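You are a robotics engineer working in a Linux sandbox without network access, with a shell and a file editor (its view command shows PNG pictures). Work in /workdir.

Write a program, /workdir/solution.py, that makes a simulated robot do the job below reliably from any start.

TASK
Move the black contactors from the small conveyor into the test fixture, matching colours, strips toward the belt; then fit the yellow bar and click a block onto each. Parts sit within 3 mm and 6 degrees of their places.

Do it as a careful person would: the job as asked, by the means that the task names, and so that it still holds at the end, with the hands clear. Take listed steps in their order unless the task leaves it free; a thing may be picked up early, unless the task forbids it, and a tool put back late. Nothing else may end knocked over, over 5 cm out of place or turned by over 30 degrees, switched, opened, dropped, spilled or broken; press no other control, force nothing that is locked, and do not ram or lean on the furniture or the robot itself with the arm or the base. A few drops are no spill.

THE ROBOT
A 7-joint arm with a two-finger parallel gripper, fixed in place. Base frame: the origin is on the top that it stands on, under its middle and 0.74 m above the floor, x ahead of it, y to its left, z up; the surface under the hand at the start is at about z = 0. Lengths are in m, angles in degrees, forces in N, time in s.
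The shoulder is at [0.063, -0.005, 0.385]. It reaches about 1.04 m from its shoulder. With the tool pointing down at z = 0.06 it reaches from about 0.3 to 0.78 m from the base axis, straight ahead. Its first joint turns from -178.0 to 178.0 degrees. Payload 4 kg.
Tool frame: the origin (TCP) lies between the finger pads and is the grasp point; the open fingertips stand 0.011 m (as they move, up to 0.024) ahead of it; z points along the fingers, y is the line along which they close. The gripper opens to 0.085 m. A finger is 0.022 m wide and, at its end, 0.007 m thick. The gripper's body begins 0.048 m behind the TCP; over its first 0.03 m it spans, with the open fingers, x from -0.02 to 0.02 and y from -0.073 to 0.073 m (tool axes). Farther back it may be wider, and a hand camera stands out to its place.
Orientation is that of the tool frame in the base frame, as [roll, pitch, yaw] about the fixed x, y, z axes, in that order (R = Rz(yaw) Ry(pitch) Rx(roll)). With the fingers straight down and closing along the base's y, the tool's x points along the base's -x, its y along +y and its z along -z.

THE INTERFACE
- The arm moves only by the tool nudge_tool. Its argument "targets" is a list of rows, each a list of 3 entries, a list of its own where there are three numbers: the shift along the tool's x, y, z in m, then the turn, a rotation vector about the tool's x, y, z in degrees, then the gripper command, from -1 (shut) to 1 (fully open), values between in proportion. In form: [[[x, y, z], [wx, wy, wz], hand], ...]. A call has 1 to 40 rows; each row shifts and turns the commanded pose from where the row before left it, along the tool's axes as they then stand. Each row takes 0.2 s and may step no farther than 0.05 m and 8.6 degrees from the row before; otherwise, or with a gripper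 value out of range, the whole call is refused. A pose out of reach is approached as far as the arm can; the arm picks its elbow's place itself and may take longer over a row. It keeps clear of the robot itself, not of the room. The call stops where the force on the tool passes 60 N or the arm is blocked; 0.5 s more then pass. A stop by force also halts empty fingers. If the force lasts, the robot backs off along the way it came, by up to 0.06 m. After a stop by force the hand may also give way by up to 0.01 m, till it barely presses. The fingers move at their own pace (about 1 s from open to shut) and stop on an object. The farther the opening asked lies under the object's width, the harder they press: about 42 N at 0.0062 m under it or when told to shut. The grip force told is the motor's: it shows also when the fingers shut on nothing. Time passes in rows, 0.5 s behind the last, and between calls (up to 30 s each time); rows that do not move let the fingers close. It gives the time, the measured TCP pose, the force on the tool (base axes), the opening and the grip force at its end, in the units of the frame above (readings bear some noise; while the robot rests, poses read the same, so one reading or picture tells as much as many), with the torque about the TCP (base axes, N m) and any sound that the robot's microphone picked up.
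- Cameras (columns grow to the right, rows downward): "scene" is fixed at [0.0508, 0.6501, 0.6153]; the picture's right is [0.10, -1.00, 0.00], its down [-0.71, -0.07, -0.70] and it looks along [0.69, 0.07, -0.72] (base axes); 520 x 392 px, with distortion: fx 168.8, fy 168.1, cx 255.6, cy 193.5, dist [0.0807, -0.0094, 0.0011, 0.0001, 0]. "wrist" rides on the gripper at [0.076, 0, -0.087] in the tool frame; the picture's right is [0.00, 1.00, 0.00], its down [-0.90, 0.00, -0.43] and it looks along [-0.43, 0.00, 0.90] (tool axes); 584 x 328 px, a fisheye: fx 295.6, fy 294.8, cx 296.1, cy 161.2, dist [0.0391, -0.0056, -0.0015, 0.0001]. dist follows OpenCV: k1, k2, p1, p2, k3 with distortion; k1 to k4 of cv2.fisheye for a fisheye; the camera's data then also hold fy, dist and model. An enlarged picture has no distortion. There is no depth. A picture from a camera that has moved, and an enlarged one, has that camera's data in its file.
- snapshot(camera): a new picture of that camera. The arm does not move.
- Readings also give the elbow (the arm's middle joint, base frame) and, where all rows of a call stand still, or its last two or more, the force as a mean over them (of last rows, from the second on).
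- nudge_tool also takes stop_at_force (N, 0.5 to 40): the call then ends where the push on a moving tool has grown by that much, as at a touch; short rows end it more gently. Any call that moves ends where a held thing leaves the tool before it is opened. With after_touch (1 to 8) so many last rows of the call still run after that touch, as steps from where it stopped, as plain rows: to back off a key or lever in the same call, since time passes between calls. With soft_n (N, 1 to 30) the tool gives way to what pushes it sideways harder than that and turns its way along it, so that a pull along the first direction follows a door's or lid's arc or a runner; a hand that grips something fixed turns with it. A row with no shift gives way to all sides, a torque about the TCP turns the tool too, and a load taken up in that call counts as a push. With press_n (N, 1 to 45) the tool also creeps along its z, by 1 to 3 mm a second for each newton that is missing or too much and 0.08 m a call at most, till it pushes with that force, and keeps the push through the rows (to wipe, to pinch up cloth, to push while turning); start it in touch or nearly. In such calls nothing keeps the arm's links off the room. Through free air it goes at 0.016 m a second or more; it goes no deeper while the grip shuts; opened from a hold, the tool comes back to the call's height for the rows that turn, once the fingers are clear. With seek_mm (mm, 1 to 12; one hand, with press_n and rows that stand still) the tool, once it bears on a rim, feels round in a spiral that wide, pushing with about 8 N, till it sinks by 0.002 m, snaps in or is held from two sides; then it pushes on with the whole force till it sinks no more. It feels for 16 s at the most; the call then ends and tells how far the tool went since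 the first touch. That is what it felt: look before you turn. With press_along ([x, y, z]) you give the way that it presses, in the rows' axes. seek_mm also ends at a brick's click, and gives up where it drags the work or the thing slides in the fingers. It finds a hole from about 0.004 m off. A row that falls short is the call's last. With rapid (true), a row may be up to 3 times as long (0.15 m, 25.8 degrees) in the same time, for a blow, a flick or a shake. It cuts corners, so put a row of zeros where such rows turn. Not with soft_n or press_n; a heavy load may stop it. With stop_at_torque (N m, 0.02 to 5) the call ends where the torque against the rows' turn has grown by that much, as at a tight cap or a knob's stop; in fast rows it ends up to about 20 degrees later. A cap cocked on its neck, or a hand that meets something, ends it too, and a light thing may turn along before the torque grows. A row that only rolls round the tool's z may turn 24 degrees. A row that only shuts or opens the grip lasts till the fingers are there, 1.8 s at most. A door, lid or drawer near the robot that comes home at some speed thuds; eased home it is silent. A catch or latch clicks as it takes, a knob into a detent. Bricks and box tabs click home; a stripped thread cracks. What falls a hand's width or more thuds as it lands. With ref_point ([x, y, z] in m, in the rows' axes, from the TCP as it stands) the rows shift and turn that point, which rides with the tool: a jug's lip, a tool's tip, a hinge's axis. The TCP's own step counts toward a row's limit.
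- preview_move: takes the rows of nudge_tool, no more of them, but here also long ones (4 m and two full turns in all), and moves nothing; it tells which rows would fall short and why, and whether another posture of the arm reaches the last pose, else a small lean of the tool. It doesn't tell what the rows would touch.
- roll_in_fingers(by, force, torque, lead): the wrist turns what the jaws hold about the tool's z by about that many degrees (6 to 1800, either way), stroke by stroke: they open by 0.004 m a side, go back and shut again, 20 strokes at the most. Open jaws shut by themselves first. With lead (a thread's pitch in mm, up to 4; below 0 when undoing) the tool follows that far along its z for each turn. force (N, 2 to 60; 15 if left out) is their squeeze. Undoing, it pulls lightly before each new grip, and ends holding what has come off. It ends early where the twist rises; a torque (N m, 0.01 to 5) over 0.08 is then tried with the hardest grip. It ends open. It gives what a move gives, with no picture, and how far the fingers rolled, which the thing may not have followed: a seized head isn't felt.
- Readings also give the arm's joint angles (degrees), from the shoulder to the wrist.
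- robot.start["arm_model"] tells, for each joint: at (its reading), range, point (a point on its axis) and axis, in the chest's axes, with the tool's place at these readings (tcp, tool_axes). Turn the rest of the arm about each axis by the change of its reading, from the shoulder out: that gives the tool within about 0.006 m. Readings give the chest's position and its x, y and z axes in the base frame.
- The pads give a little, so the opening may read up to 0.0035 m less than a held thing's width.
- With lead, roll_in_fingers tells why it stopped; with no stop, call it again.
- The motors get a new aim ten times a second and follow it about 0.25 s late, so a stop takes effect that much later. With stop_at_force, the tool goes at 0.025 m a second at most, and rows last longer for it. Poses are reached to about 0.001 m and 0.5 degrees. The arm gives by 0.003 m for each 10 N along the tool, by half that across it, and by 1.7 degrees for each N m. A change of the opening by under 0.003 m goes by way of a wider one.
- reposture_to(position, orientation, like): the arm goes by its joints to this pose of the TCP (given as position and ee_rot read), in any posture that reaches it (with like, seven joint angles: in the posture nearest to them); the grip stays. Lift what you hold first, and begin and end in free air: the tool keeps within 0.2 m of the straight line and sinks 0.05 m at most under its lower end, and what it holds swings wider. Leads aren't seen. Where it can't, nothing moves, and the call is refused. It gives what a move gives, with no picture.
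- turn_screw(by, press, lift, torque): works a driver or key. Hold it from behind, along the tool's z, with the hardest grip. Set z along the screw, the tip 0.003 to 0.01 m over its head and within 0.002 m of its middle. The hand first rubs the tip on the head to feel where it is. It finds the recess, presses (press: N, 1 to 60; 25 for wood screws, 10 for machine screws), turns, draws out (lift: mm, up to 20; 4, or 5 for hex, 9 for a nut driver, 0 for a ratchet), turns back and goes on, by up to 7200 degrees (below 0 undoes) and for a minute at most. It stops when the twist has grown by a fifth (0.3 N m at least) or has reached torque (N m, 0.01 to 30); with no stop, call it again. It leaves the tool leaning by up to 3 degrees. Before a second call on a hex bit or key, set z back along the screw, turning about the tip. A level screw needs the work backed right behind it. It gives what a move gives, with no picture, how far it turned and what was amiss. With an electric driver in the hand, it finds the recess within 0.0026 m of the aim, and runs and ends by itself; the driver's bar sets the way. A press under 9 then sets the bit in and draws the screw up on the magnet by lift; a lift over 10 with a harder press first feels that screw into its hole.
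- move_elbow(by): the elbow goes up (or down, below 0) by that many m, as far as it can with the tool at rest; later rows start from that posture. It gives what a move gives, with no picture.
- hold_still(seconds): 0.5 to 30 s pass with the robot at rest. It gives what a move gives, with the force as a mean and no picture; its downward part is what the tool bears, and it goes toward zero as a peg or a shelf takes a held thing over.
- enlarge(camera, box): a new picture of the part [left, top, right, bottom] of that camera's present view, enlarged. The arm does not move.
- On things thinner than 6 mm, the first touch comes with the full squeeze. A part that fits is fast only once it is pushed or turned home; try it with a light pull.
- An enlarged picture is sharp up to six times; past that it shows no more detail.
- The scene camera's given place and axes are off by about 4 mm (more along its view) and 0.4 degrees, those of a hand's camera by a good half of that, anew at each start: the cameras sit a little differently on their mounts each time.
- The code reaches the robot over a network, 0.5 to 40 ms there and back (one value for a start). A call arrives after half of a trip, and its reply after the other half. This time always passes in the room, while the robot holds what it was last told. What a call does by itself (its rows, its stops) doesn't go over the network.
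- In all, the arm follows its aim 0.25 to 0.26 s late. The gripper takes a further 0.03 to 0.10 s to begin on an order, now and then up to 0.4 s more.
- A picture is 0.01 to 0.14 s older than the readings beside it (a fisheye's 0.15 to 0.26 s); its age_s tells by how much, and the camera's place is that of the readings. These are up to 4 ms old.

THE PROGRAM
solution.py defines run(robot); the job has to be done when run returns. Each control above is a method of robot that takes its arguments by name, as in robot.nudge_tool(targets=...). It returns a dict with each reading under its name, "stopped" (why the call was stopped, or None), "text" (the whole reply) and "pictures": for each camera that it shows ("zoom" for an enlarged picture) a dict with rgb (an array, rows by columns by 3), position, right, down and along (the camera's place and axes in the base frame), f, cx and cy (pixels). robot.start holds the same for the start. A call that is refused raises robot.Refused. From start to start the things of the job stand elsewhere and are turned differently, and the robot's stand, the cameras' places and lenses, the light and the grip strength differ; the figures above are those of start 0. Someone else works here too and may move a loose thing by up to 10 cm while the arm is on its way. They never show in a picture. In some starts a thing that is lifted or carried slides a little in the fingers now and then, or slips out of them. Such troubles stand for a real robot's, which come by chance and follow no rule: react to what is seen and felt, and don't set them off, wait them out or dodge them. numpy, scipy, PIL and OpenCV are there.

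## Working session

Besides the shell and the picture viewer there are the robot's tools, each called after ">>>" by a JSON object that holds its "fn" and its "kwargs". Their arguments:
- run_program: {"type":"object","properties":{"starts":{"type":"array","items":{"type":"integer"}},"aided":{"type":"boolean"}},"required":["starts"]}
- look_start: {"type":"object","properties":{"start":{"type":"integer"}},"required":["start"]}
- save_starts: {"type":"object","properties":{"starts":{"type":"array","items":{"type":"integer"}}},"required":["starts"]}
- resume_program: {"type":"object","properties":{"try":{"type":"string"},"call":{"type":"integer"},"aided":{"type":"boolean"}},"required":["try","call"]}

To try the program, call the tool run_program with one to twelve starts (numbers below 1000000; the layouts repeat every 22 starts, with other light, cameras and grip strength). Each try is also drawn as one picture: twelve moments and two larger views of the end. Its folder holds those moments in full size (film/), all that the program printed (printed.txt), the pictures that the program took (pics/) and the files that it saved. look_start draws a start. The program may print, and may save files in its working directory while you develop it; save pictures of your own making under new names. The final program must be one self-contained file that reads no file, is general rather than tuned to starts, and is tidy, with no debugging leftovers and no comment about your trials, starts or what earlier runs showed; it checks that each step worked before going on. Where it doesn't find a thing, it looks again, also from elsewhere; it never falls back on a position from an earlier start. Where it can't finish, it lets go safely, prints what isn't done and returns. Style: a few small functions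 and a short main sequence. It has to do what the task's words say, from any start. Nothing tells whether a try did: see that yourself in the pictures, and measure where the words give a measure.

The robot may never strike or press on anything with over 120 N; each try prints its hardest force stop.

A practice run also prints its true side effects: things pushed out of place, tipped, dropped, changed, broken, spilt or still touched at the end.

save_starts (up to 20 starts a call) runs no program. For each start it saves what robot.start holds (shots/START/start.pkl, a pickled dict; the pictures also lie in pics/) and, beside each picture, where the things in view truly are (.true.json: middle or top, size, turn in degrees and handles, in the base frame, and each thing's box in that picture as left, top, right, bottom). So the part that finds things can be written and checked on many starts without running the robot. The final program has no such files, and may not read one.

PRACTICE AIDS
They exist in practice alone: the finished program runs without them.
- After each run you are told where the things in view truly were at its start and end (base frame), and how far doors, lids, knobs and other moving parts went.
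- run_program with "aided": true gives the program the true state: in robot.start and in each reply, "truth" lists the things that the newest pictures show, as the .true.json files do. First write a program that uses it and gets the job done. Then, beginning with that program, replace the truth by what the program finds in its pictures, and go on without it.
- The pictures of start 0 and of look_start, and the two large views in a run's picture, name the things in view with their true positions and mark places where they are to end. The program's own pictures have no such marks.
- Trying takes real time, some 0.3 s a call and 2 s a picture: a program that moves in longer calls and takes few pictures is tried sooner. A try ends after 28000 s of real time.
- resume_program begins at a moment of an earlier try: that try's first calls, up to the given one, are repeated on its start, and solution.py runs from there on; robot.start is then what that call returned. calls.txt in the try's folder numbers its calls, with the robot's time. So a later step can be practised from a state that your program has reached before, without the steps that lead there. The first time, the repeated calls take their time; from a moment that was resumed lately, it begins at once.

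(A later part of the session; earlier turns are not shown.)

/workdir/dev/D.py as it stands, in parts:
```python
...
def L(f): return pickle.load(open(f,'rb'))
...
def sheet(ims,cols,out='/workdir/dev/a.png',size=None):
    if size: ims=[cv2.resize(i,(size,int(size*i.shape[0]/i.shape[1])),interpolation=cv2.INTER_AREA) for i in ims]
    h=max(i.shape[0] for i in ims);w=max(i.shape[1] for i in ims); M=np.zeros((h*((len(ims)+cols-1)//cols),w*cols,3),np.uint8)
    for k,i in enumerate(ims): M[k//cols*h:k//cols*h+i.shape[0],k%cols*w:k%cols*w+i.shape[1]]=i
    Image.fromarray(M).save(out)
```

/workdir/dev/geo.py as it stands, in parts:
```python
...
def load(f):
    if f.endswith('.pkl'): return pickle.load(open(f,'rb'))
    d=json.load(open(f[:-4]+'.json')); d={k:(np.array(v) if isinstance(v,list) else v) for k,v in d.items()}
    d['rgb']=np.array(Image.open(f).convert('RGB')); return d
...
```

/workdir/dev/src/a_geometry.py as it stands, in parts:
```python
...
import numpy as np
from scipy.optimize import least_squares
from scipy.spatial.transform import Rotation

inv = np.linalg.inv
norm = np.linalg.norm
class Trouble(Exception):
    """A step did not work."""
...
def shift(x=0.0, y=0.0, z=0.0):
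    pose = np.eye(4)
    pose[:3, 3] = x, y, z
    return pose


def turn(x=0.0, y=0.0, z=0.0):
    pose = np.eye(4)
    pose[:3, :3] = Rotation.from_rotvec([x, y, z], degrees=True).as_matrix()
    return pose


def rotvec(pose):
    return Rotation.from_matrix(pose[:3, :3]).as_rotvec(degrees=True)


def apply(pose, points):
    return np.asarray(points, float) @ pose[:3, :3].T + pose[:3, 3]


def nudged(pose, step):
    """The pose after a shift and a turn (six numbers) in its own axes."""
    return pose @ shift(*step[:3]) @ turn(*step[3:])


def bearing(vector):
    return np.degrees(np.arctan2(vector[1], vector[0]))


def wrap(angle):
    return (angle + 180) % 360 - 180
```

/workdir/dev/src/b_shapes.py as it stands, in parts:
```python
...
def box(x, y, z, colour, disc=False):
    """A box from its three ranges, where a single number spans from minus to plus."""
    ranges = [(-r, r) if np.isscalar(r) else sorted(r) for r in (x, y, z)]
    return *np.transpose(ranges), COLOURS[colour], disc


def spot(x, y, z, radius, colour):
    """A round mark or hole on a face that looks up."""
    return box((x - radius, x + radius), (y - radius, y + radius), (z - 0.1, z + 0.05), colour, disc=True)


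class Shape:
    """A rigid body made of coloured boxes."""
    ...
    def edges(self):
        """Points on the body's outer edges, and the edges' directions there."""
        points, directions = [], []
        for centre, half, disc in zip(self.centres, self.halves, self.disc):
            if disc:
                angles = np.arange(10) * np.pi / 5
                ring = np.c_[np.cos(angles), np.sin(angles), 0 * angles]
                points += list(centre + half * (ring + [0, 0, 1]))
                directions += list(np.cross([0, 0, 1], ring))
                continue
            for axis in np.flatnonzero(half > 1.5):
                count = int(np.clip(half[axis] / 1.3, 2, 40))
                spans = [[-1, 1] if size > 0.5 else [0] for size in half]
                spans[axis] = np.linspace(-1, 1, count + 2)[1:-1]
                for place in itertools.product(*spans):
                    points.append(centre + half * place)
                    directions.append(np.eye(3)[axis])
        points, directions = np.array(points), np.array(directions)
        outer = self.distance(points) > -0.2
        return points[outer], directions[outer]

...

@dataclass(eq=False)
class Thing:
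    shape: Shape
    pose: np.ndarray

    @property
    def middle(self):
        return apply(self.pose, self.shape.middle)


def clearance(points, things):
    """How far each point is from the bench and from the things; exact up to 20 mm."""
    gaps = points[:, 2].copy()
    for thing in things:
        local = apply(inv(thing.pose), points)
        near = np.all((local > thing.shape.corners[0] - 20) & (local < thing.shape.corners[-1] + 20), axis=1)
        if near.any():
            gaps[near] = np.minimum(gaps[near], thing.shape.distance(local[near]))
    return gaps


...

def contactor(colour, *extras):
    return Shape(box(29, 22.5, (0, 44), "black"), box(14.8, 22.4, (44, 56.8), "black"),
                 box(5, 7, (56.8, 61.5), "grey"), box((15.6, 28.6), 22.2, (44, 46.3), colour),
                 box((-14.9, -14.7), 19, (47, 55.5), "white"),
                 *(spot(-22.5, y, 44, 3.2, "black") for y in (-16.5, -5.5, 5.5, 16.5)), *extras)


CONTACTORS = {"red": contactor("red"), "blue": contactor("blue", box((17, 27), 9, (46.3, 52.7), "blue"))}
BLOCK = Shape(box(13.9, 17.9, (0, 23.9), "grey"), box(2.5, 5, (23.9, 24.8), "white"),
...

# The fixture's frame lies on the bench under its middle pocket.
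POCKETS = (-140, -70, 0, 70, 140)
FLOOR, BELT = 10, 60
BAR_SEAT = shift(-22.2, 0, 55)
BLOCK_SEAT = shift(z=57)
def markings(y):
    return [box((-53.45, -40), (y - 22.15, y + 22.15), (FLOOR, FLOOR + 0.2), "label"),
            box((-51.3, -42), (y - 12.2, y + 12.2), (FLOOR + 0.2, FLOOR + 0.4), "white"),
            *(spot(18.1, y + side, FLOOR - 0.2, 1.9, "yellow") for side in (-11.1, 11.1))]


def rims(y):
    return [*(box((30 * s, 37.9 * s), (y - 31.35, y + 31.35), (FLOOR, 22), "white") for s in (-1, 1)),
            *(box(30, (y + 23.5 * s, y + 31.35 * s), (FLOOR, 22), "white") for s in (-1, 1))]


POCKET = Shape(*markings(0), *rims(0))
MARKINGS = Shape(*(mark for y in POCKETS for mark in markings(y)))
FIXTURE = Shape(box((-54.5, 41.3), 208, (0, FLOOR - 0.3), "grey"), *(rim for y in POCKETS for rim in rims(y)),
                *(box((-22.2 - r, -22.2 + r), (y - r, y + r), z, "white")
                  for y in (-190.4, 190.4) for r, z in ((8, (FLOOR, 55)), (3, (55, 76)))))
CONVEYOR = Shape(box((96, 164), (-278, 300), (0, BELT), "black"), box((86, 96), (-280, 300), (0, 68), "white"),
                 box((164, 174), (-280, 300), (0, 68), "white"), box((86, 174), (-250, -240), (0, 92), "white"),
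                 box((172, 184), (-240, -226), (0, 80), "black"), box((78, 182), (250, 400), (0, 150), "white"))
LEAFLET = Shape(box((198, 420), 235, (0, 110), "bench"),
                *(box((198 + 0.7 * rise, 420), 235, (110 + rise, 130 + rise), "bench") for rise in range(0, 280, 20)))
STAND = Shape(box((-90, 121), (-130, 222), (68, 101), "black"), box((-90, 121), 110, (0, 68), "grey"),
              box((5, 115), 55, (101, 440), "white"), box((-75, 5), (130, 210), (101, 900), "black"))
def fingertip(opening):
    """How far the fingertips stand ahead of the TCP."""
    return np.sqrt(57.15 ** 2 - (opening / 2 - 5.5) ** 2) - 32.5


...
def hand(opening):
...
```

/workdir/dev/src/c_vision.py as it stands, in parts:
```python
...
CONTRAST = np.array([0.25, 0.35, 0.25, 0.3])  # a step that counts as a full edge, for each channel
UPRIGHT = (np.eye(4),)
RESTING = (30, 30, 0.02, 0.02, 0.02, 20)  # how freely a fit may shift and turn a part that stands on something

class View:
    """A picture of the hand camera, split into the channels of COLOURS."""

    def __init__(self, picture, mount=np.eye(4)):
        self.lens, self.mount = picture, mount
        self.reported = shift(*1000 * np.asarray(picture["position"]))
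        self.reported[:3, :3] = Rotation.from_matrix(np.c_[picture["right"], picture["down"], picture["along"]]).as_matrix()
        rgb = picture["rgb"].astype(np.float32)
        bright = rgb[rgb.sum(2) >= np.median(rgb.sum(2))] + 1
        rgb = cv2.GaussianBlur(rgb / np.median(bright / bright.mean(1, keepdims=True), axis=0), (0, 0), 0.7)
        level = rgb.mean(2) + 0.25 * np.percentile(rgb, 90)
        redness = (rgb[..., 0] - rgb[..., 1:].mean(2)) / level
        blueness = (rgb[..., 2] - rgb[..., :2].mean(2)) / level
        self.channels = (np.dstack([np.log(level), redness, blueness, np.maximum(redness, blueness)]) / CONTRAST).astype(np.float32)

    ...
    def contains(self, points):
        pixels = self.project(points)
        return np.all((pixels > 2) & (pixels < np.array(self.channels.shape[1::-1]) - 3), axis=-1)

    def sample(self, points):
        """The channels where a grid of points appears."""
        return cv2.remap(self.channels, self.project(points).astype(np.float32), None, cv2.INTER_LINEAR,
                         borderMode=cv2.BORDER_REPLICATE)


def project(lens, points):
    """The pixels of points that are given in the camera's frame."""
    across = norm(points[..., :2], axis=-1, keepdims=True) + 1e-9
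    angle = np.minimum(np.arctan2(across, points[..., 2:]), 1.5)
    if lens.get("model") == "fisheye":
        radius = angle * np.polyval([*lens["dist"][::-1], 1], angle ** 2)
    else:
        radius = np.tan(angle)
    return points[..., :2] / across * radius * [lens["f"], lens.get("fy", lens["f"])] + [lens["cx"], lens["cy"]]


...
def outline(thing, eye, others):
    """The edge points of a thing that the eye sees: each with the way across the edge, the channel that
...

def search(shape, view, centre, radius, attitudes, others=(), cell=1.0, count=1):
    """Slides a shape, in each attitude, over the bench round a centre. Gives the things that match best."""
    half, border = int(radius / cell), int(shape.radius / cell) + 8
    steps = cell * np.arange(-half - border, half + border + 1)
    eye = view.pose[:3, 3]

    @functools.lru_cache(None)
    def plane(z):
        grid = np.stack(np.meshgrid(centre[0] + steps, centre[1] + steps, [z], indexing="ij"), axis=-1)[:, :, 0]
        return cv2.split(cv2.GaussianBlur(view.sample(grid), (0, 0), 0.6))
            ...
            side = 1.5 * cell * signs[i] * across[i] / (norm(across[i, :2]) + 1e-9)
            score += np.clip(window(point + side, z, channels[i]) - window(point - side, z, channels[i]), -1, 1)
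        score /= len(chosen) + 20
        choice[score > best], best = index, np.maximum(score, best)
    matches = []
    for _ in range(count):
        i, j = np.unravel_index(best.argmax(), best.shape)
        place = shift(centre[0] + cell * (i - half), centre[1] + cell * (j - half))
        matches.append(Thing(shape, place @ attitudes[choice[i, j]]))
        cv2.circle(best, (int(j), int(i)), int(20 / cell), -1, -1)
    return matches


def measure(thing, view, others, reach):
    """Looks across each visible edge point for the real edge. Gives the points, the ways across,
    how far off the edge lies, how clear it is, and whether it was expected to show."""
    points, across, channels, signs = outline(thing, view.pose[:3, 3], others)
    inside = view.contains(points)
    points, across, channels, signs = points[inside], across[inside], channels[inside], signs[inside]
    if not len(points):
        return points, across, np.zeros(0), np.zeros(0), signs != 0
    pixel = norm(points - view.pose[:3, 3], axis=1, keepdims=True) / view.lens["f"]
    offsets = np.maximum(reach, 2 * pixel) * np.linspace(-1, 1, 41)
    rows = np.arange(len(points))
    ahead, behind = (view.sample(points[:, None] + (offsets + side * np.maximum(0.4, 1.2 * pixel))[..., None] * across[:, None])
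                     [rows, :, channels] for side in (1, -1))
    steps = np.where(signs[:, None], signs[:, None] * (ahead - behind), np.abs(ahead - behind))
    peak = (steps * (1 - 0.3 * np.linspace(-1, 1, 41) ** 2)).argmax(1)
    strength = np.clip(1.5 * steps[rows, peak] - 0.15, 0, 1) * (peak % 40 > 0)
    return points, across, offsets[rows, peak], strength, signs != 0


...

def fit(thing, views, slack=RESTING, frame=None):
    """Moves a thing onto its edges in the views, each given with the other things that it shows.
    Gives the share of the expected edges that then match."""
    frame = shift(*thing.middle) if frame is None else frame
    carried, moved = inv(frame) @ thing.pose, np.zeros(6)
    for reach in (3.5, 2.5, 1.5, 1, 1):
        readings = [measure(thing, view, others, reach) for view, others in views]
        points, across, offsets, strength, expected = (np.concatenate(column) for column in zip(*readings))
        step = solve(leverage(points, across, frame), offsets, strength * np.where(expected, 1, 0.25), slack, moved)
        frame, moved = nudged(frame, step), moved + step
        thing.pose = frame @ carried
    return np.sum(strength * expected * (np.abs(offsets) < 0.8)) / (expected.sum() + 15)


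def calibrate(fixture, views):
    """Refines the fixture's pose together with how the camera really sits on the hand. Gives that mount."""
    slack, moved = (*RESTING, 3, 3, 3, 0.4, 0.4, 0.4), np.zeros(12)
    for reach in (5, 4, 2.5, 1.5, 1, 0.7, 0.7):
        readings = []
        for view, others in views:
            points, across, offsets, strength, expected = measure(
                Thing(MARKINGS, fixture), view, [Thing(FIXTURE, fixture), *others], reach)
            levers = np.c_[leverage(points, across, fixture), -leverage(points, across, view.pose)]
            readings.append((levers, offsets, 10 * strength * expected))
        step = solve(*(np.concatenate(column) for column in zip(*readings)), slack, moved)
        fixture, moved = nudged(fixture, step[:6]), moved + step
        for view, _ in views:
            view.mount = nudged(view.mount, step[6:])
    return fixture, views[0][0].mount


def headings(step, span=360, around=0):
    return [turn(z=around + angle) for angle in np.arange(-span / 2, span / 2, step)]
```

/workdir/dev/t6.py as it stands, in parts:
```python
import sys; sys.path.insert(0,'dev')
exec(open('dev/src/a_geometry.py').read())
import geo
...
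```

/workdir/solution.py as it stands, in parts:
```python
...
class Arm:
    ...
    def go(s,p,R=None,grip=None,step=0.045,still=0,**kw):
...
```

```bash
cd /workdir; python3 - <<'E'
import re
p='dev/src/a_geometry.py'; s=open(p).read()
s=s.replace("from scipy.optimize import least_squares\n","")
s=s.replace('''def bearing(vector):''','''def tilt(pose):
    """How far the z axis of a pose is from straight up."""
    return np.degrees(np.arccos(np.clip(pose[2, 2], -1, 1)))


def apart(first, second, points):
    """How far the points move at most from one pose to the other."""
    return norm(apply(first, points) - apply(second, points), axis=1).max()


def bearing(vector):''')
open(p,'w').write(s)
p='dev/src/b_shapes.py'; s=open(p).read()
s=s.replace("count = int(np.clip(half[axis] / 1.3, 2, 40))","count = int(np.clip(half[axis] / 1.3, 2, 60))")
s=s.replace('''POCKET = Shape(*markings(0), *rims(0))
''','''ROW = Shape(*(piece for y in POCKETS for piece in markings(y)[:2] + rims(y)))
''')
s=s.replace('''def contactor(colour, *extras):''','''@dataclass(eq=False)
class Kind:
    """A kind of part and how it is gripped."""
    name: str
    shape: Shape
    turns: tuple  # the turns about z that leave it looking the same
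    widths: dict  # its width between the fingers, by their turn about z
    pivot: float  # the height at which the pads bear
    depth: float  # how far the fingertips go beyond that
    hover: float  # from how high over its seat it is lowered in


def contactor(colour, *extras):''')
old=s[s.index('CONTACTORS = {'):s.index("# The fixture's frame")]
new='''RED = Kind("red contactor", contactor("red"), (0,), {90: 58, 0: 45}, 32, 12, 16)
BLUE = Kind("blue contactor", contactor("blue", box((17, 27), 9, (46.3, 52.7), "blue")), (0,), {90: 58, 0: 45}, 32, 12, 16)
BLOCK = Kind("block", Shape(
    box(13.9, 17.9, (0, 23.9), "grey"), box(2.5, 5, (23.9, 24.8), "white"),
    *(spot(x, y, 23.9, 3.2, "black") for x in (-9, 9) for y in (-9, 9)),
    *(box((13.8 * s, 14 * s), (5.5 * t, 12.5 * t), (10, 16), "black") for s in (-1, 1) for t in (-1, 1))),
    (0, 180), {0: 36, 90: 28}, 16, 8, 10)
BAR = Kind("bar", Shape(
    box(5.4, 179, (0, 9.9), "yellow"), box(5.8, 19.8, (9.9, 25.6), "black"),
    *(box(9.9, (179 * s, 201 * s), (0, 9.9), "yellow") for s in (-1, 1))),
    (0, 180), {90: 12}, 21, 5.5, 25)

'''
s=s.replace(old,new)
s=s.replace('''def clearance(points, things):''','''class Part(Thing):
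    def __init__(self, kind, pose):
        super().__init__(kind.shape, pose)
        self.kind = kind


def clearance(points, things):''')
open(p,'w').write(s)
p='dev/src/c_vision.py'; s=open(p).read()
s=s.replace('''        self.lens, self.mount = picture, mount
        self.reported = shift(*1000 * np.asarray(picture["position"]))
        self.reported[:3, :3] = Rotation.from_matrix(np.c_[picture["right"], picture["down"], picture["along"]]).as_matrix()
''','''        self.lens, self.reported, self.mount, self.hand = picture, camera_pose(picture), mount, hand
''')
s=s.replace("def __init__(self, picture, mount=np.eye(4)):","def __init__(self, picture, mount, hand):")
s=s.replace('''def project(lens, points):''','''def camera_pose(picture):
    pose = shift(*1000 * np.asarray(picture["position"]))
    pose[:3, :3] = Rotation.from_matrix(np.c_[picture["right"], picture["down"], picture["along"]]).as_matrix()
    return pose


def project(lens, points):''')
s=s.replace("UPRIGHT = (np.eye(4),)\n","")
s=s.replace("outline(thing, view.pose[:3, 3], others)\n    inside","outline(thing, view.pose[:3, 3], [view.hand, *others])\n    inside")
s=s.replace('''def fit(thing, views, slack=RESTING, frame=None):
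    """Moves a thing onto its edges in the views, each given with the other things that it shows.
    Gives the share of the expected edges that then match."""''','''def fit(thing, views, others, slack=RESTING, frame=None):
    """Moves a thing onto its edges in the views. Gives the share of the expected edges that then match."""''')
s=s.replace("for view, others in views]","for view in views]")
s=s.replace("def calibrate(fixture, views):","def calibrate(fixture, views, others):")
s=s.replace("        for view, others in views:\n            points","        for view in views:\n            points")
s=s.replace("for view, _ in views:","for view in views:").replace("views[0][0].mount","views[0].mount")
s=s.replace("def search(shape, view, centre, radius, attitudes, others=(), cell=1.0, count=1):","def search(shape, view, centre, radius, attitudes, others, cell, count=1):")
s=s.replace("Gives the things that match best.","Gives the poses that match best.")
s=s.replace("matches.append(Thing(shape, place @ attitudes[choice[i, j]]))","matches.append(place @ attitudes[choice[i, j]])")
open(p,'w').write(s)
E
cat > dev/src/d_arm.py <<'E'

# ---------------------------------------------------------------- arm

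SHOULDER, WRIST = np.array([60, 0, 385]), 309.5
DOWN = turn(x=180)
OPEN = 85


def posture(pose):
    """A tool pose in the arm's terms: the wrist's bearing and radius, the TCP's height, two leans and the twist."""
    wrist = apply(pose, [0, 0, -WRIST]) - SHOULDER
    local = turn(z=-bearing(wrist)) @ pose
    lean = np.array([local[1, 2], -local[0, 2]])
    lean *= tilt(local @ DOWN) / (norm(lean) + 1e-9)
    return np.array([bearing(wrist), norm(wrist[:2]), pose[2, 3], *lean, bearing((turn(*-lean) @ local)[:, 0])])


def tool_pose(azimuth, radius, height, lean_x, lean_y, twist):
    attitude = turn(z=azimuth) @ turn(lean_x, lean_y) @ turn(z=twist) @ DOWN
    wrist = apply(shift(*SHOULDER) @ turn(z=azimuth), [radius, 0, 0])
    return shift(*(wrist + WRIST * attitude[:3, 2])[:2], height) @ attitude


def sweep(start, end):
    """The tool poses on the way from one posture to another, a row apart."""
    first, last = tool_pose(*start), tool_pose(*end)
    arc = np.radians(abs(end[0] - start[0])) * max(start[1], end[1])
    count = int(max(norm(last[:3, 3] - first[:3, 3]) / 30, arc / 30, np.abs(end - start)[[0, 3, 4, 5]].sum() / 8)) + 1
    return [tool_pose(*step) for step in np.linspace(start, end, count + 1)[1:]]


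def strain(pose):
    """How near a tool pose takes the arm to its limits; infinite beyond them."""
    stretch, twist = norm(apply(pose, [0, 0, -WRIST]) - SHOULDER), abs(posture(pose)[5])
    if not 255 < stretch < 720 or twist > 170:
        return np.inf
    return max(0, stretch - 690, 285 - stretch) + max(0, twist - 120) / 3


class Arm:
    """Moves the tool, works the fingers and takes pictures."""

    def __init__(self, robot):
        self.robot, self.reading, self.opening = robot, robot.start, OPEN
        self.lens = robot.start["pictures"]["wrist"]
        self.camera, self.mount = inv(self.pose) @ camera_pose(self.lens), np.eye(4)

    @property
    def pose(self):
        pose = shift(*1000 * np.asarray(self.reading["position"]))
        pose[:3, :3] = Rotation.from_euler("xyz", self.reading["ee_rot"], degrees=True).as_matrix()
        return pose

    @property
    def gap(self):
        return 1000 * self.reading["finger_gap"]

    def follow(self, path, rest=4, **options):
        """Runs through the poses and comes to rest. Tells whether that went through without a stop."""
        steps = [inv(a) @ b for a, b in zip([self.pose, *path], path)] + [np.eye(4)] * rest
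        rows = [[(step[:3, 3] / 1000).tolist(), rotvec(step).tolist(), 2 * self.opening / OPEN - 1] for step in steps]
        for first in range(0, len(rows), 40):
            self.reading = self.robot.nudge_tool(targets=rows[first:first + 40], **options)
            if self.reading["stopped"]:
                return False
        return True

    def move(self, goal, pace=20, **options):
        """Goes straight to a pose, by rows of at most that many mm."""
        start = self.pose
        step = np.r_[(inv(start) @ goal)[:3, 3], rotvec(inv(start) @ goal)]
        count = int(max(norm(step[:3]) / pace, norm(step[3:]) / 5)) + 1
        return self.follow([nudged(start, step * (row + 1) / count) for row in range(count)], **options)

    def settle(self, goal, points):
        """Moves to a pose and corrects until the points that ride with the tool are where they should be."""
        for _ in range(5):
            if apart(self.pose, goal, points) < 0.6 or not self.move(goal):
                return

    def grip(self, opening):
        self.opening = min(opening, OPEN)
        self.follow([], rest=2)

    def look(self, points=None):
        """Takes a picture with the hand camera, enlarged round the points if there are any."""
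        if points is None:
            self.reading = self.robot.snapshot(camera="wrist")
        else:
            pixels = project(self.lens, apply(inv(self.pose @ self.camera), points))
            size = np.array(self.lens["rgb"].shape[1::-1])
            half = np.clip(np.ptp(pixels, axis=0) / 2 + 15, 50, size / 2)
            middle = np.clip((pixels.min(0) + pixels.max(0)) / 2, half, size - half)
            self.reading = self.robot.enlarge(camera="wrist", box=[int(v) for v in (*middle - half, *middle + half)])
        picture = self.reading["pictures"]["wrist" if points is None else "zoom"]
        return View(picture, self.mount, Thing(hand(round(self.gap)), self.pose))
E
cat > dev/src/e_cell.py <<'E'

# ---------------------------------------------------------------- workplace

MARGIN = 14  # the clearance kept on the way between places
BACK = 60  # how far back from a grasp the hand looks at the part


class Cell:
    """The arm and what is known of the things round it."""

    def __init__(self, robot):
        self.arm = Arm(robot)
        self.fixture, self.fixed, self.parts = None, [Thing(STAND, np.eye(4))], []
        self.held, self.in_hand = None, None

    def set_fixture(self, pose):
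        self.fixture = pose
        self.fixed[1:] = [Thing(shape, pose) for shape in (FIXTURE, CONVEYOR, LEAFLET)]

    def others(self, part=None):
        return self.fixed + [other for other in self.parts if other is not part]

    def room(self, body, poses, part=None):
        """The least clearance of the points of a body in any of the poses, from everything but one part."""
        return min(clearance(apply(pose, body), self.others(part)).min() for pose in poses)

    def travel(self, goal):
        """Rises as far as needed, swings over to the goal and comes down to it."""
        arm = self.arm
        body = hand(round(arm.gap)).skin
        if self.held:
            body = np.vstack([body, apply(self.in_hand, self.held.shape.skin)])
        start, end = posture(arm.pose), posture(goal)
        roll = arm.reading["joint angles"][6]
        start[5] = roll + wrap(start[5] - roll)
        routes = []
        for height in max(start[2], end[2]) + np.arange(0, 200, 15):
            up, over = (np.r_[corner[:2], height, corner[3:]] for corner in (start, end))
            room = self.room(body, [tool_pose(*up), *sweep(up, over)], self.held)
            routes.append((room, up, over))
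            if room >= MARGIN:
                break
        room, up, over = max(routes, key=lambda route: route[0])
        if room < 3:
            raise Trouble("there is no free way for the hand")
        legs = sweep(start, up), sweep(up, over), sweep(over, end)
        if not arm.follow([pose for leg in legs for pose in (*leg, leg[-1])]):
            raise Trouble(f"the arm was stopped: {arm.reading['stopped']}")

    def view(self, target, distance, facing, points=None):
        """Looks down on a point from a distance, with the camera facing about the given bearing."""
        radial = turn(z=bearing(target - SHOULDER))
        options = []
        for lean, swing in itertools.product(range(-40, 41, 10), range(-60, 61, 15)):
            pose = (shift(*target) @ radial @ turn(y=lean) @ inv(radial) @ turn(z=facing + swing + 180)
                    @ DOWN @ shift(z=-distance))
            options.append((strain(pose) + abs(lean) + abs(swing), pose))
        for cost, pose in sorted(options, key=lambda option: option[0]):
            if cost < np.inf and self.room(hand(OPEN).skin, [pose]) > MARGIN:
                self.travel(pose)
                return self.arm.look(points)
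        raise Trouble("there is no place to look from")

    def view_station(self, x, y, z, distance, facing, points=None):
        """The same, for a point and a bearing in the fixture's frame."""
        return self.view(apply(self.fixture, [x, y, z]), distance, bearing(self.fixture[:, 0]) + facing, points)
E
cat > dev/src/f_survey.py <<'E'

# ---------------------------------------------------------------- survey

GOOD = 0.42  # the share of matching edges from which a part counts as seen


def scan(cell):
    """Pictures of the bench: first from where the arm stands, then from round its base."""
    yield cell.arm.look()
    here = posture(cell.arm.pose)[0]
    for azimuth in sorted(range(-80, 81, 32), key=lambda azimuth: abs(azimuth - here)):
        cell.travel(tool_pose(azimuth, 440, 340, 0, 0, 100 * np.sign(posture(cell.arm.pose)[5])))
        yield cell.arm.look()


def find_fixture(cell):
    """Finds the row of pockets, makes sure of it from above and measures it."""
    for view in scan(cell):
        below = view.pose[:3, 3] - 1.2 * view.pose[:3, 2] * view.pose[2, 3] / view.pose[2, 2]
        row = Thing(ROW, search(ROW, view, below, 340, headings(3, 180), [], 3)[0])
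        if fit(row, [view], []) < 0.25 or not 350 < norm(row.middle[:2]) < 800:
            continue
        across = bearing(row.pose[:, 0] * np.sign(row.pose[:3, 0] @ row.middle))
        view = cell.view(row.middle, 280, across)
        guesses = [Thing(MARKINGS, search(ROW, view, row.middle, 220, headings(1, 8, across + side), [], 2)[0])
                   for side in (0, 180)]
        quality, pose = max(((fit(guess, [view], [Thing(FIXTURE, guess.pose)]), guess.pose) for guess in guesses),
                            key=lambda match: match[0])
        if quality > 0.4:
            cell.set_fixture(pose)
            return
    raise Trouble("the fixture was not found")


def calibrate_on_fixture(cell):
    """Measures the fixture and the camera's mount from several sides. Gives each pocket's kind of contactor."""
    views = []
    for y, distance, facing in ((0, 230, 0), (105, 140, -30), (105, 140, -180), (-105, 140, -240), (-105, 140, -90)):
        half = 170 if y == 0 else 70
        corners = apply(cell.fixture, list(itertools.product((-55, 25), (y - half, y + half), [FLOOR])))
        views.append(cell.view_station(-25, y, FLOOR, distance, facing, corners))
    fixture, cell.arm.mount = calibrate(cell.fixture, views, [])
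    cell.set_fixture(fixture)
    kinds = []
    for y in POCKETS:
        ends = apply(fixture, [[(x, y + side, FLOOR) for x in (-49, -46, -43) for side in (-19, -16, 16, 19)]])
        _, redness, blueness, _ = views[0].sample(ends).mean((0, 1))
        kinds.append(RED if redness > blueness else BLUE)
    return kinds


def detect(cell, kinds, view, centres, radius, attitudes, part=None):
    """The parts of those kinds that a picture shows round the centres, the best match first."""
    matches = []
    for kind, centre in itertools.product(kinds, centres):
        for pose in search(kind.shape, view, centre, radius, attitudes, cell.fixed, 1.5, 3 if kind is BLOCK else 1):
            match = Part(kind, pose)
            matches.append((fit(match, [view], cell.others(part)), match))
    found = [other for other in cell.parts if other is not part]
    known = len(found)
    for quality, match in sorted(matches, key=lambda match: -match[0]):
        log('   detect', match.kind.name, quality, match.pose)
        if quality > GOOD and clearance(match.middle[None], found)[0] > 6:
            found.append(match)
    return found[known:]


def find_parts(cell, kinds, count, places, radius, attitudes, viewpoints):
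    """Looks from one viewpoint after the other until that many parts of those kinds are known."""
    centres = apply(cell.fixture, [(x, y, 0) for x, y in places])
    for viewpoint in viewpoints:
        missing = count - sum(part.kind in kinds for part in cell.parts)
        if missing:
            view = cell.view_station(*viewpoint)
            cell.parts += detect(cell, kinds, view, centres[view.contains(centres)], radius, attitudes)[:missing]


def survey(cell):
    """Finds the contactors on the belt, and the bar and the blocks on the bench."""
    yaw = bearing(cell.fixture[:, 0])
    on_belt = [shift(z=BELT) @ heading for side in (0, 180) for heading in headings(6, 36, yaw + side)]
    find_parts(cell, (RED, BLUE), len(POCKETS), [(130, y) for y in range(-210, 240, 60)], 32, on_belt,
               [(110, 0, BELT, 220, 0), (130, -120, BELT, 200, -90), (130, 120, BELT, 200, -90)])
    find_parts(cell, (BAR,), 1, [(-150, 0)], 130, headings(1.5, 180),
               [(-140, 0, 0, 280, 0), (-140, 0, 0, 280, -180)])
    find_parts(cell, (BLOCK,), len(POCKETS), list(itertools.product(range(-240, 241, 120), range(-420, 0, 120))), 62,
               headings(10, 180), [(-20, -290, 0, 260, -90), (-130, -250, 0, 220, -200), (90, -310, 0, 220, -30)])
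E
cat > dev/src/g_skills.py <<'E'

# ---------------------------------------------------------------- handling

PLAY = 11  # how much wider than a part the fingers open to take it or let it go


def grasps(kind):
    """The ways to grip a part: its width, and the tool's pose in its frame."""
    for (closing, width), side, lean in itertools.product(kind.widths.items(), (0, 180), range(-180, 180, 5)):
        yield width, (shift(z=kind.pivot) @ turn(z=closing + side) @ turn(y=lean) @ DOWN
                      @ shift(z=kind.depth - fingertip(width)))


def plan(cell, part, seats):
    """The easiest grasp that takes a part to one of the seats. Gives its cost, the width, the grasp and the seat."""
    options = []
    for width, grasp in grasps(part.kind):
        pick = part.pose @ grasp
        if tilt(pick @ DOWN) > 50:
            continue
        cost = tilt(pick @ DOWN) + strain(pick) + strain(pick @ shift(z=-BACK)) + (max(part.kind.widths.values()) - width)
        for seat, spin in itertools.product(seats, part.kind.turns):
            place = seat @ turn(z=spin) @ grasp
            if cost < np.inf and tilt(place @ DOWN) <= 50:
                options.append((cost + tilt(place @ DOWN) / 2 + strain(place) + strain(shift(z=BACK) @ place),
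                                width, grasp, seat @ turn(z=spin)))
    best = (np.inf, None, None, None)
    for cost, width, grasp, seat in sorted(options, key=lambda option: option[0]):
        if cost >= best[0]:
            break
        pick, body = part.pose @ grasp, np.vstack([hand(width).skin, hand(width + PLAY).skin])
        way_out = [pick @ shift(z=-back) for back in (20, 40, BACK)]
        room = cell.room(body, [pick, seat @ grasp, *way_out], part)
        if room > 0.5 and cell.room(apply(inv(grasp), part.shape.skin), way_out, part) > -2:
            best = min(best, (cost + 8 * max(0, 8 - room), width, grasp, seat), key=lambda option: option[0])
    return best


def relocate(cell, part):
    """Looks for a part that is no longer where it was."""
    for facing in (-90, -200, 0):
        view = cell.view(part.middle, 220, bearing(cell.fixture[:, 0]) + facing)
        step, span = 1.5 if part.kind is BAR else 8, 360 / len(part.kind.turns)
        attitudes = [shift(z=part.pose[2, 3]) @ heading for heading in headings(step, span)]
        centres = [part.middle + (x, y, 0) for x in (-80, 0, 80) for y in (-80, 0, 80)]
        found = detect(cell, [part.kind], view, centres, 42, attitudes, part)
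        if found:
            part.pose = found[0].pose
            return
    raise Trouble(f"a {part.kind.name} was not found")


def recheck(cell, part):
    """Measures a part again from where the hand is. Tells whether it is there."""
    view = cell.arm.look(apply(part.pose, part.shape.corners.clip(-70, 70)))
    others = cell.others(part)
    attitudes = [shift(z=part.pose[2, 3]) @ heading for heading in headings(3, 15, bearing(part.pose[:, 0]) + 1.5)]
    match = Part(part.kind, search(part.shape, view, part.pose[:3, 3], 10, attitudes, [view.hand, *others], 1)[0])
    quality = fit(match, [view], others)
    log('  recheck', part.kind.name, quality, match.pose, view=view, thing=match, others=others)
    if quality > GOOD:
        part.pose = match.pose
    return quality > GOOD


def pick(cell, part, seats):
    """Takes up a part with a grasp that suits one of the seats. Gives that seat."""
    arm = cell.arm
    for _ in range(5):
        cost, width, grasp, seat = plan(cell, part, seats)
        if cost == np.inf:
            raise Trouble(f"a {part.kind.name} cannot be gripped where it is")
        log('  plan', part.kind.name, cost, width, tilt(part.pose @ grasp @ DOWN), posture(part.pose @ grasp)[5], posture(seat @ grasp)[5])
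        arm.opening, before = min(width + PLAY, OPEN), part.pose
        cell.travel(part.pose @ grasp @ shift(z=-BACK))
        if not recheck(cell, part):
            relocate(cell, part)
        elif apart(before, part.pose, part.shape.corners.clip(-30, 30)) < 4:
            break
    else:
        raise Trouble(f"a {part.kind.name} does not stay in place")
    goal = part.pose @ grasp
    arm.settle(goal @ shift(z=-35), [(0, 0, 20), (0, width / 2, 20)])
    if not arm.move(goal, pace=5, rest=2, stop_at_force=8):
        arm.move(goal @ shift(z=-BACK))
        raise Trouble(f"the fingers met something on their way to a {part.kind.name}")
    arm.grip(0)
    log('  gripped', arm.gap, inv(goal) @ arm.pose)
    if abs(arm.gap - width) > 4:
        arm.grip(width + PLAY)
        arm.move(goal @ shift(z=-BACK))
        raise Trouble(f"the fingers missed a {part.kind.name}")
    cell.held, cell.in_hand = part, inv(arm.pose) @ part.pose
    arm.move(arm.pose @ shift(z=-BACK), pace=12)
    if abs(arm.gap - width) > 4:
        raise Trouble(f"a {part.kind.name} slipped out")
    return seat


def measure_in_hand(cell):
    """Measures how the part sits between the fingers."""
    arm, part = cell.arm, cell.held
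    view = arm.look(apply(arm.pose @ cell.in_hand, part.shape.corners.clip(-70, 70)))
    part.pose = arm.pose @ cell.in_hand
    quality = fit(part, [view], cell.others(part), (10, 1, 10, 0.3, 10, 0.5), arm.pose @ shift(z=12))
    log('  in hand', part.kind.name, quality, inv(arm.pose) @ part.pose @ inv(cell.in_hand), view=view, thing=part, others=cell.others(part))
    cell.in_hand = inv(arm.pose) @ part.pose
    return quality


def place(cell, seat):
    """Sets the held part down in a seat and lets it go."""
    arm, part, width = cell.arm, cell.held, cell.arm.gap
    cell.travel(shift(z=part.kind.hover + 10) @ seat @ inv(cell.in_hand))
    for _ in range(3):
        measure_in_hand(cell)
        goal = seat @ inv(cell.in_hand)
        arm.settle(shift(z=part.kind.hover) @ goal, apply(cell.in_hand, part.shape.corners[::2]))
        log('  hover', inv(seat) @ arm.pose @ cell.in_hand)
        arm.move(shift(z=-part.kind.hover - 8) @ arm.pose, pace=3, rest=0, stop_at_force=15)
        part.pose = arm.pose @ cell.in_hand
        log('  down', inv(seat) @ part.pose, arm.reading['wrist_force'], arm.reading.get('heard'))
        if (inv(seat) @ part.pose)[2, 3] < 2:
            break
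        arm.move(shift(z=part.kind.hover + 5) @ goal, pace=8)
    else:
        raise Trouble(f"a {part.kind.name} does not go into its place")
    arm.grip(width + (7 if part.kind is BAR else PLAY))
    cell.held, part.pose = None, seat
    arm.move(shift(z=BACK) @ arm.pose, pace=15)
    recheck(cell, part)
    log('  placed', inv(seat) @ part.pose)


def run(robot):
    cell = Cell(robot)
    find_fixture(cell)
    kinds = calibrate_on_fixture(cell)
    log('fixture', cell.fixture, cell.arm.mount, [kind.name for kind in kinds])
    survey(cell)
    for part in cell.parts:
        log('part', part.kind.name, part.pose)
    pockets = {y: kind for y, kind in zip(POCKETS, kinds)}
    for part in sorted((part for part in cell.parts if part.kind in (RED, BLUE)), key=lambda part: norm(part.middle)):
        y = max(y for y in pockets if pockets[y] is part.kind)
        del pockets[y]
        place(cell, pick(cell, part, [cell.fixture @ shift(0, y, FLOOR)]))
    bar = next(part for part in cell.parts if part.kind is BAR)
    place(cell, pick(cell, bar, [cell.fixture @ BAR_SEAT]))
    seats = [cell.fixture @ shift(0, y, FLOOR) @ BLOCK_SEAT for y in POCKETS]
    for part in sorted((part for part in cell.parts if part.kind is BLOCK), key=lambda part: norm(part.middle)):
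        seat = pick(cell, part, seats)
        seats = [other for other in seats if norm(other[:3, 3] - seat[:3, 3]) > 1]
        place(cell, seat)
    cell.view_station(0, 0, 0, 260, 0)
E
cat > dev/src/z_dev.py <<'E'

# ---------------------------------------------------------------- development harness
import pickle as _pk, time as _tm, traceback as _tb
_LOG = open('log.txt', 'w'); _N = [0]; _T0 = _tm.time(); _CALLS = [0]


def _fmt(v):
    if isinstance(v, np.ndarray) and v.shape == (4, 4):
        return '<%.1f %.1f %.1f | %.1f %.1f %.1f>' % (*v[:3, 3], *rotvec(v))
    return '%.2f' % v if isinstance(v, (float, np.floating)) else str(v)


def log(*values, view=None, thing=None, others=()):
    tag = ''
    if view is not None and thing is not None:
        im = (255 * (view.lens['rgb'] / 255) ** 0.65).astype(np.uint8)
        P, A, O, S, E = measure(thing, view, others, 1)
        for uv, o, s, e in zip(view.project(P), O, S, E):
            col = ((0, 255, 0) if s > 0.3 and abs(o) < 0.8 else (255, 0, 0)) if e else (0, 200, 255)
            cv2.circle(im, tuple(np.round(uv * 16).astype(int)), 20, col, -1, cv2.LINE_AA, 4)
        _N[0] += 1; tag = ' [o%03d]' % _N[0]
        cv2.imwrite('o%03d.jpg' % _N[0], im[..., ::-1])
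    print('c%d t%d' % (_CALLS[0], _tm.time() - _T0), *map(_fmt, values), tag, file=_LOG, flush=True)


class _Spy:
    def __init__(self, robot):
        self._r, self.start, self.Refused = robot, robot.start, robot.Refused

    def __getattr__(self, name):
        def call(**kw):
            r = getattr(self._r, name)(**kw); _CALLS[0] += 1
            if r.get('stopped') or r.get('heard'):
                log('    !', name, r.get('stopped'), r.get('heard'), r.get('position'), r.get('finger_gap'), r.get('wrist_force'))
            if name in ('snapshot', 'enlarge'):
                _pk.dump({k: v for k, v in r.items() if k != 'text'}, open('v%03d.pkl' % _CALLS[0], 'wb'))
            j = r.get('joint angles')
            if j is not None:
                print(_CALLS[0], name, r.get('time'), r.get('position'), r.get('ee_rot'), j, r.get('finger_gap'), r.get('wrist_force'), file=_JOINTS, flush=True)
            return r
        return call


_JOINTS = open('joints.txt', 'w')
_run = run


def run(robot):
    try:
        _run(_Spy(robot))
    except Exception:
        log(_tb.format_exc()); print(_tb.format_exc()[-500:])
    log('end')
E
cat > dev/build.sh <<'E'
#!/bin/bash
cd /workdir; python3 - <<'P'
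import glob
open('solution.py','w').write('\n'.join(open(f).read() for f in sorted(glob.glob('dev/src/*.py'))))
P
python3 -m py_compile solution.py && wc -l solution.py
E
chmod +x dev/build.sh; dev/build.sh
cat >> dev/D.py <<'E'
def log(*a,**k): pass
def things(n):
    T={}
    for f in glob.glob(f'/workdir/shots/{n}/pics/*.true.json'):
        t=json.load(open(f))
        for x in (t if isinstance(t,list) else t.get('things',t)): T[(x['name'],tuple(x['centre']))]=x
    return list(T.values())
KINDS={'mini contactor':RED,'low volt contactor':BLUE,'clamping bar':BAR,'auxiliary block':BLOCK}
def true_part(x):
    c=np.array(x['centre'])*1000; return Part(KINDS[x['name']],shift(c[0],c[1],x['foot_top_z'][0]*1000)@turn(z=x['yaw']+90))
def true_cell(n):
    class R: start=L(f'/workdir/shots/{n}/start.pkl')
    cell=Cell(R); T=things(n); az=np.mean([bearing(x['centre']) for x in T if 'contactor' in x['name']]); h=round((az-50)/45)*45
    cell.set_fixture(turn(z=h)@shift(289.4,537.7)); cell.parts=[true_part(x) for x in T if x['name'] in KINDS]; return cell
E
cat > dev/t11.py <<'E'
from D import *
for n in range(20):
    cell=true_cell(n); out=[]; t=time.time()
    pockets=dict(zip(POCKETS,(BLUE,RED,RED,BLUE,RED)))
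    def do(part,seats):
        cost,w,g,seat=plan(cell,part,seats)
        if cost==np.inf: out.append(f'{part.kind.name[:3]}:FAIL{(inv(cell.fixture)@part.pose)[:2,3].round()}'); seat=seats[0]
        else: out.append(f'{part.kind.name[:3]}:{cost:.0f}/{w}/{tilt(part.pose@g@DOWN):.0f}')
        part.pose=seat; return seat
    for part in sorted((p for p in cell.parts if p.kind in (RED,BLUE)),key=lambda p:norm(p.middle)):
        y=max(y for y in pockets if pockets[y] is part.kind); del pockets[y]; do(part,[cell.fixture@shift(0,y,FLOOR)])
    do(next(p for p in cell.parts if p.kind is BAR),[cell.fixture@BAR_SEAT])
    seats=[cell.fixture@shift(0,y,FLOOR)@BLOCK_SEAT for y in POCKETS]
    for part in sorted((p for p in cell.parts if p.kind is BLOCK),key=lambda p:norm(p.middle)):
        seat=do(part,seats); seats=[o for o in seats if norm(o[:3,3]-seat[:3,3])>1]
    print(n,' '.join(out),round(time.time()-t))
E
python3 dev/t11.py
```

```text
900 solution.py
0 blu:44/45/0 red:59/58/5 blu:78/45/5 red:53/45/0 red:98/58/20 bar:FAIL[-142.  -27.] blo:0/36/0 blo:0/36/0 blo:0/36/0 blo:21/36/0 blo:54/28/15 8
1 blu:44/45/0 red:54/58/0 blu:81/45/5 red:51/45/0 red:95/45/20 bar:FAIL[-106.   59.] blo:37/28/10 blo:0/36/0 blo:0/36/0 blo:15/36/5 blo:FAIL[ 153. -311.] 13
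2 blu:51/45/0 red:97/45/5 blu:74/58/0 red:51/45/0 red:76/58/10 bar:FAIL[-103.  -18.] blo:69/36/25 blo:0/36/0 blo:0/36/0 blo:8/28/0 blo:21/36/0 10
3 blu:44/45/0 red:61/58/5 blu:67/58/0 red:51/45/0 red:92/58/15 bar:FAIL[-136.   56.] blo:51/28/15 blo:0/36/0 blo:0/36/0 blo:37/28/10 blo:FAIL[ 124. -314.] 12
4 blu:44/45/0 red:59/58/5 blu:67/58/0 red:53/45/0 red:92/58/15 bar:FAIL[-101.   83.] blo:37/28/10 blo:15/36/5 blo:0/36/0 blo:21/36/0 blo:53/36/10 9
5 blu:52/45/0 red:FAIL[ 132. -115.] blu:67/58/0 red:17/58/0 red:90/58/20 bar:FAIL[-140.   -1.] blo:23/28/5 blo:0/36/0 blo:8/28/0 blo:FAIL[  75. -276.] blo:26/28/5 10
6 blu:42/58/0 red:54/58/0 blu:40/58/0 red:51/45/0 red:89/58/15 bar:FAIL[-127.  -22.] blo:62/36/20 blo:43/36/15 blo:8/36/0 blo:8/28/0 blo:65/36/15 8
7 blu:52/58/0 red:FAIL[ 131. -131.] blu:33/58/0 red:27/58/5 red:119/58/25 bar:FAIL[-120.   39.] blo:27/28/5 blo:0/36/0 blo:0/36/0 blo:21/36/0 blo:26/28/5 5
8 blu:51/45/0 red:95/45/5 blu:81/45/5 red:51/45/0 red:84/58/15 bar:FAIL[-128.   38.] blo:59/28/15 blo:17/36/5 blo:2/36/0 blo:15/36/5 blo:FAIL[ 126. -304.] 10
9 blu:72/45/0 red:27/58/5 blu:77/58/0 red:55/58/0 red:65/58/15 bar:FAIL[-151.   -6.] blo:29/36/10 blo:0/36/0 blo:0/36/0 blo:21/36/0 blo:53/36/10 6
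10 blu:43/58/0 red:93/45/5 blu:77/45/20 red:51/45/0 red:84/58/10 bar:FAIL[-103.   58.] blo:37/28/10 blo:47/28/5 blo:9/36/0 blo:8/28/0 blo:21/36/0 8
11 blu:25/45/0 red:37/58/5 blu:77/45/20 red:55/58/0 red:177/45/35 bar:FAIL[-136.  -17.] blo:9/36/0 blo:0/36/0 blo:2/36/0 blo:21/36/0 blo:26/28/5 5
12 blu:25/45/0 red:67/58/5 blu:67/58/0 red:55/58/0 red:73/58/20 bar:FAIL[-148.   30.] blo:23/28/5 blo:0/36/0 blo:0/36/0 blo:21/36/0 blo:76/36/15 7
13 blu:51/45/0 red:112/58/0 blu:54/58/0 red:62/45/0 red:159/45/40 bar:FAIL[-129.   49.] blo:67/36/20 blo:8/28/0 blo:0/36/0 blo:26/28/5 blo:FAIL[ 113. -296.] 11
14 blu:44/45/5 red:45/58/0 blu:64/58/0 red:51/45/0 red:83/45/15 bar:FAIL[-128.   10.] blo:3/36/0 blo:0/36/0 blo:0/36/0 blo:0/36/0 blo:43/36/15 6
15 blu:29/45/0 red:57/58/0 blu:81/45/5 red:43/58/0 red:70/58/10 bar:FAIL[-140.    2.] blo:57/36/20 blo:37/28/10 blo:0/36/0 blo:0/36/0 blo:31/36/10 7
16 blu:51/45/0 red:FAIL[ 133. -126.] blu:73/58/0 red:48/58/5 red:92/58/15 bar:FAIL[-139.   30.] blo:44/28/10 blo:8/36/0 blo:0/36/0 blo:26/28/5 blo:81/36/15 8
17 blu:25/45/0 red:46/58/5 blu:67/58/0 red:51/45/0 red:92/58/15 bar:FAIL[-131.   11.] blo:69/36/25 blo:15/36/5 blo:0/36/0 blo:26/36/5 blo:FAIL[  65. -258.] 8
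18 blu:32/45/5 red:40/58/0 blu:80/45/20 red:51/45/0 red:84/58/10 bar:FAIL[-114.  -12.] blo:64/28/20 blo:53/28/15 blo:38/28/10 blo:0/36/0 blo:FAIL[  38. -246.] 14
19 blu:44/45/0 red:54/58/0 blu:42/58/0 red:49/58/0 red:48/58/10 bar:FAIL[-152.  -14.] blo:29/36/10 blo:23/28/5 blo:0/36/0 blo:8/28/0 blo:FAIL[  51. -259.] 13
```

```bash
cd /workdir; cat > dev/t12.py <<'E'
from D import *
M=shift(1.13,1.38,1.1)@turn(-0.07,0.03,-0.33); FX=shift(289.35,537.65)
def wire(v,th,sc,crop):
    im=(255*(v.lens['rgb']/255)**0.65).astype(np.uint8); im=cv2.resize(im,None,fx=sc,fy=sc,interpolation=cv2.INTER_CUBIC)
    for t in th:
        P=outline(t,v.pose[:3,3],[])[0]
        for uv in v.project(P)*sc+(sc-1)/2: cv2.circle(im,tuple(np.round(uv).astype(int)),1,(255,0,255),-1)
    return im[crop[1]*sc:crop[3]*sc,crop[0]*sc:crop[2]*sc]
ims=[]
for n,crop in ((0,(290,0,490,160)),(1,(200,70,400,270)),(4,(120,50,320,230))):
    p=L(f'runs/009_start0/st{n}.pkl'); v=View(p,M,None); ims.append(wire(v,[Thing(CONVEYOR,FX)],3,crop))
sheet(ims,3)
E
python3 dev/t12.py
```

```text
(no output)
```

View /workdir/dev/a.png

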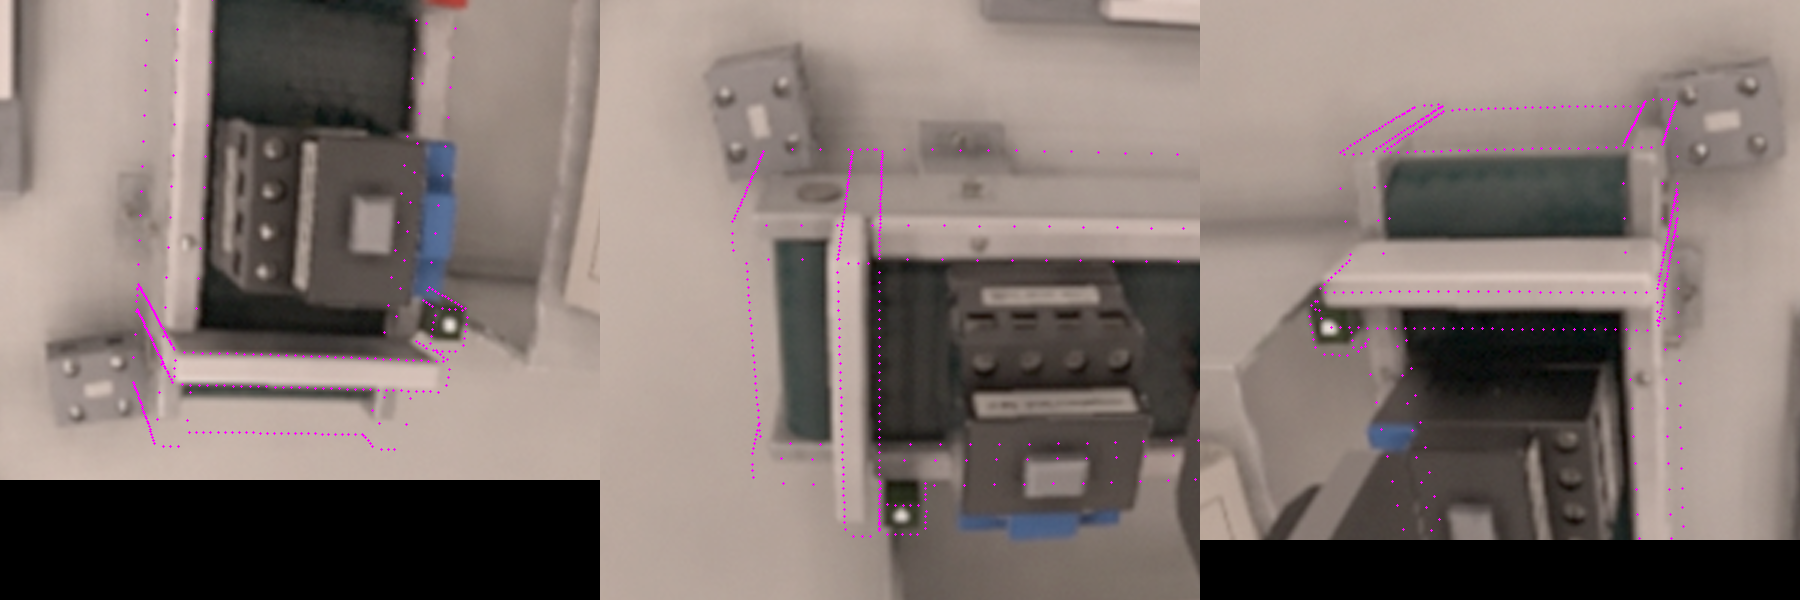

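```bash
cd /workdir; cat > dev/t13.py <<'E'
from D import *
from scipy.optimize import least_squares
M=shift(1.13,1.38,1.1)@turn(-0.07,0.03,-0.33); FX=shift(289.35,537.65)
V={n:View(L(f'runs/009_start0/st{n}.pkl'),M,None) for n in (0,1,4)}; O={0:(290,0,0),1:(200,70,600),4:(120,50,1200)}
def tri(name,obs):
    uv={n:np.array([(u-O[n][2]-1)/3+O[n][0],(v-1)/3+O[n][1]]) for n,(u,v) in obs.items()}
    r=least_squares(lambda p:np.concatenate([V[n].project(apply(FX,p))-uv[n] for n in uv]),[100,-250,60]); print(name,r.x,np.abs(r.fun).max().round(1))
tri('stop in/near',{0:(175,383),1:(835,215),4:(1660,272)})
tri('stop in/far',{0:(175,357),1:(865,215),4:(1660,305)})
tri('stop out/near',{0:(440,390),1:(835,520),4:(1325,275)})
tri('rail end outer',{0:(158,418),1:(755,212),4:(1660,150)})
tri('rail end inner',{0:(178,418),1:(757,238),4:(1628,152)})
tri('rail2 end inner',{0:(375,415),1:(773,442),4:(1385,158)})
tri('rail2 end outer',{0:(393,415),1:(772,458),4:(1362,158)})
tri('led',{0:(450,325),1:(902,516),4:(1328,328)})
tri('screw',{0:(189,243),1:(980,243),4:(1643,378)})
tri('foot',{0:(137,207),1:(962,145),4:(1685,292)})
for z in (10,20,25,30): print(z,(V[1].project(apply(FX,[90,-273,z]))-[200,70])*3+1+[600,0])
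E
python3 dev/t13.py
```

```text
stop in/near [  84.65 -251.43   77.21] 6.2
stop in/far [  84.34 -243.15   78.26] 6.4
stop out/near [ 174.58 -252.23   85.04] 1.3
rail end outer [  87.84 -275.63   53.76] 0.7
rail end inner [  95.82 -275.35   54.12] 0.3
rail2 end inner [ 167.61 -274.37   52.64] 1.7
rail2 end outer [ 174.96 -274.72   51.98] 1.6
led [ 180.49 -232.57   75.94] 0.5
screw [  92.67 -212.4    65.1 ] 0.4
foot [  84.37 -211.65   -1.07] 1.2
10 [781.54 169.56]
20 [778.   179.59]
25 [776.15 184.86]
30 [774.23 190.31]
```

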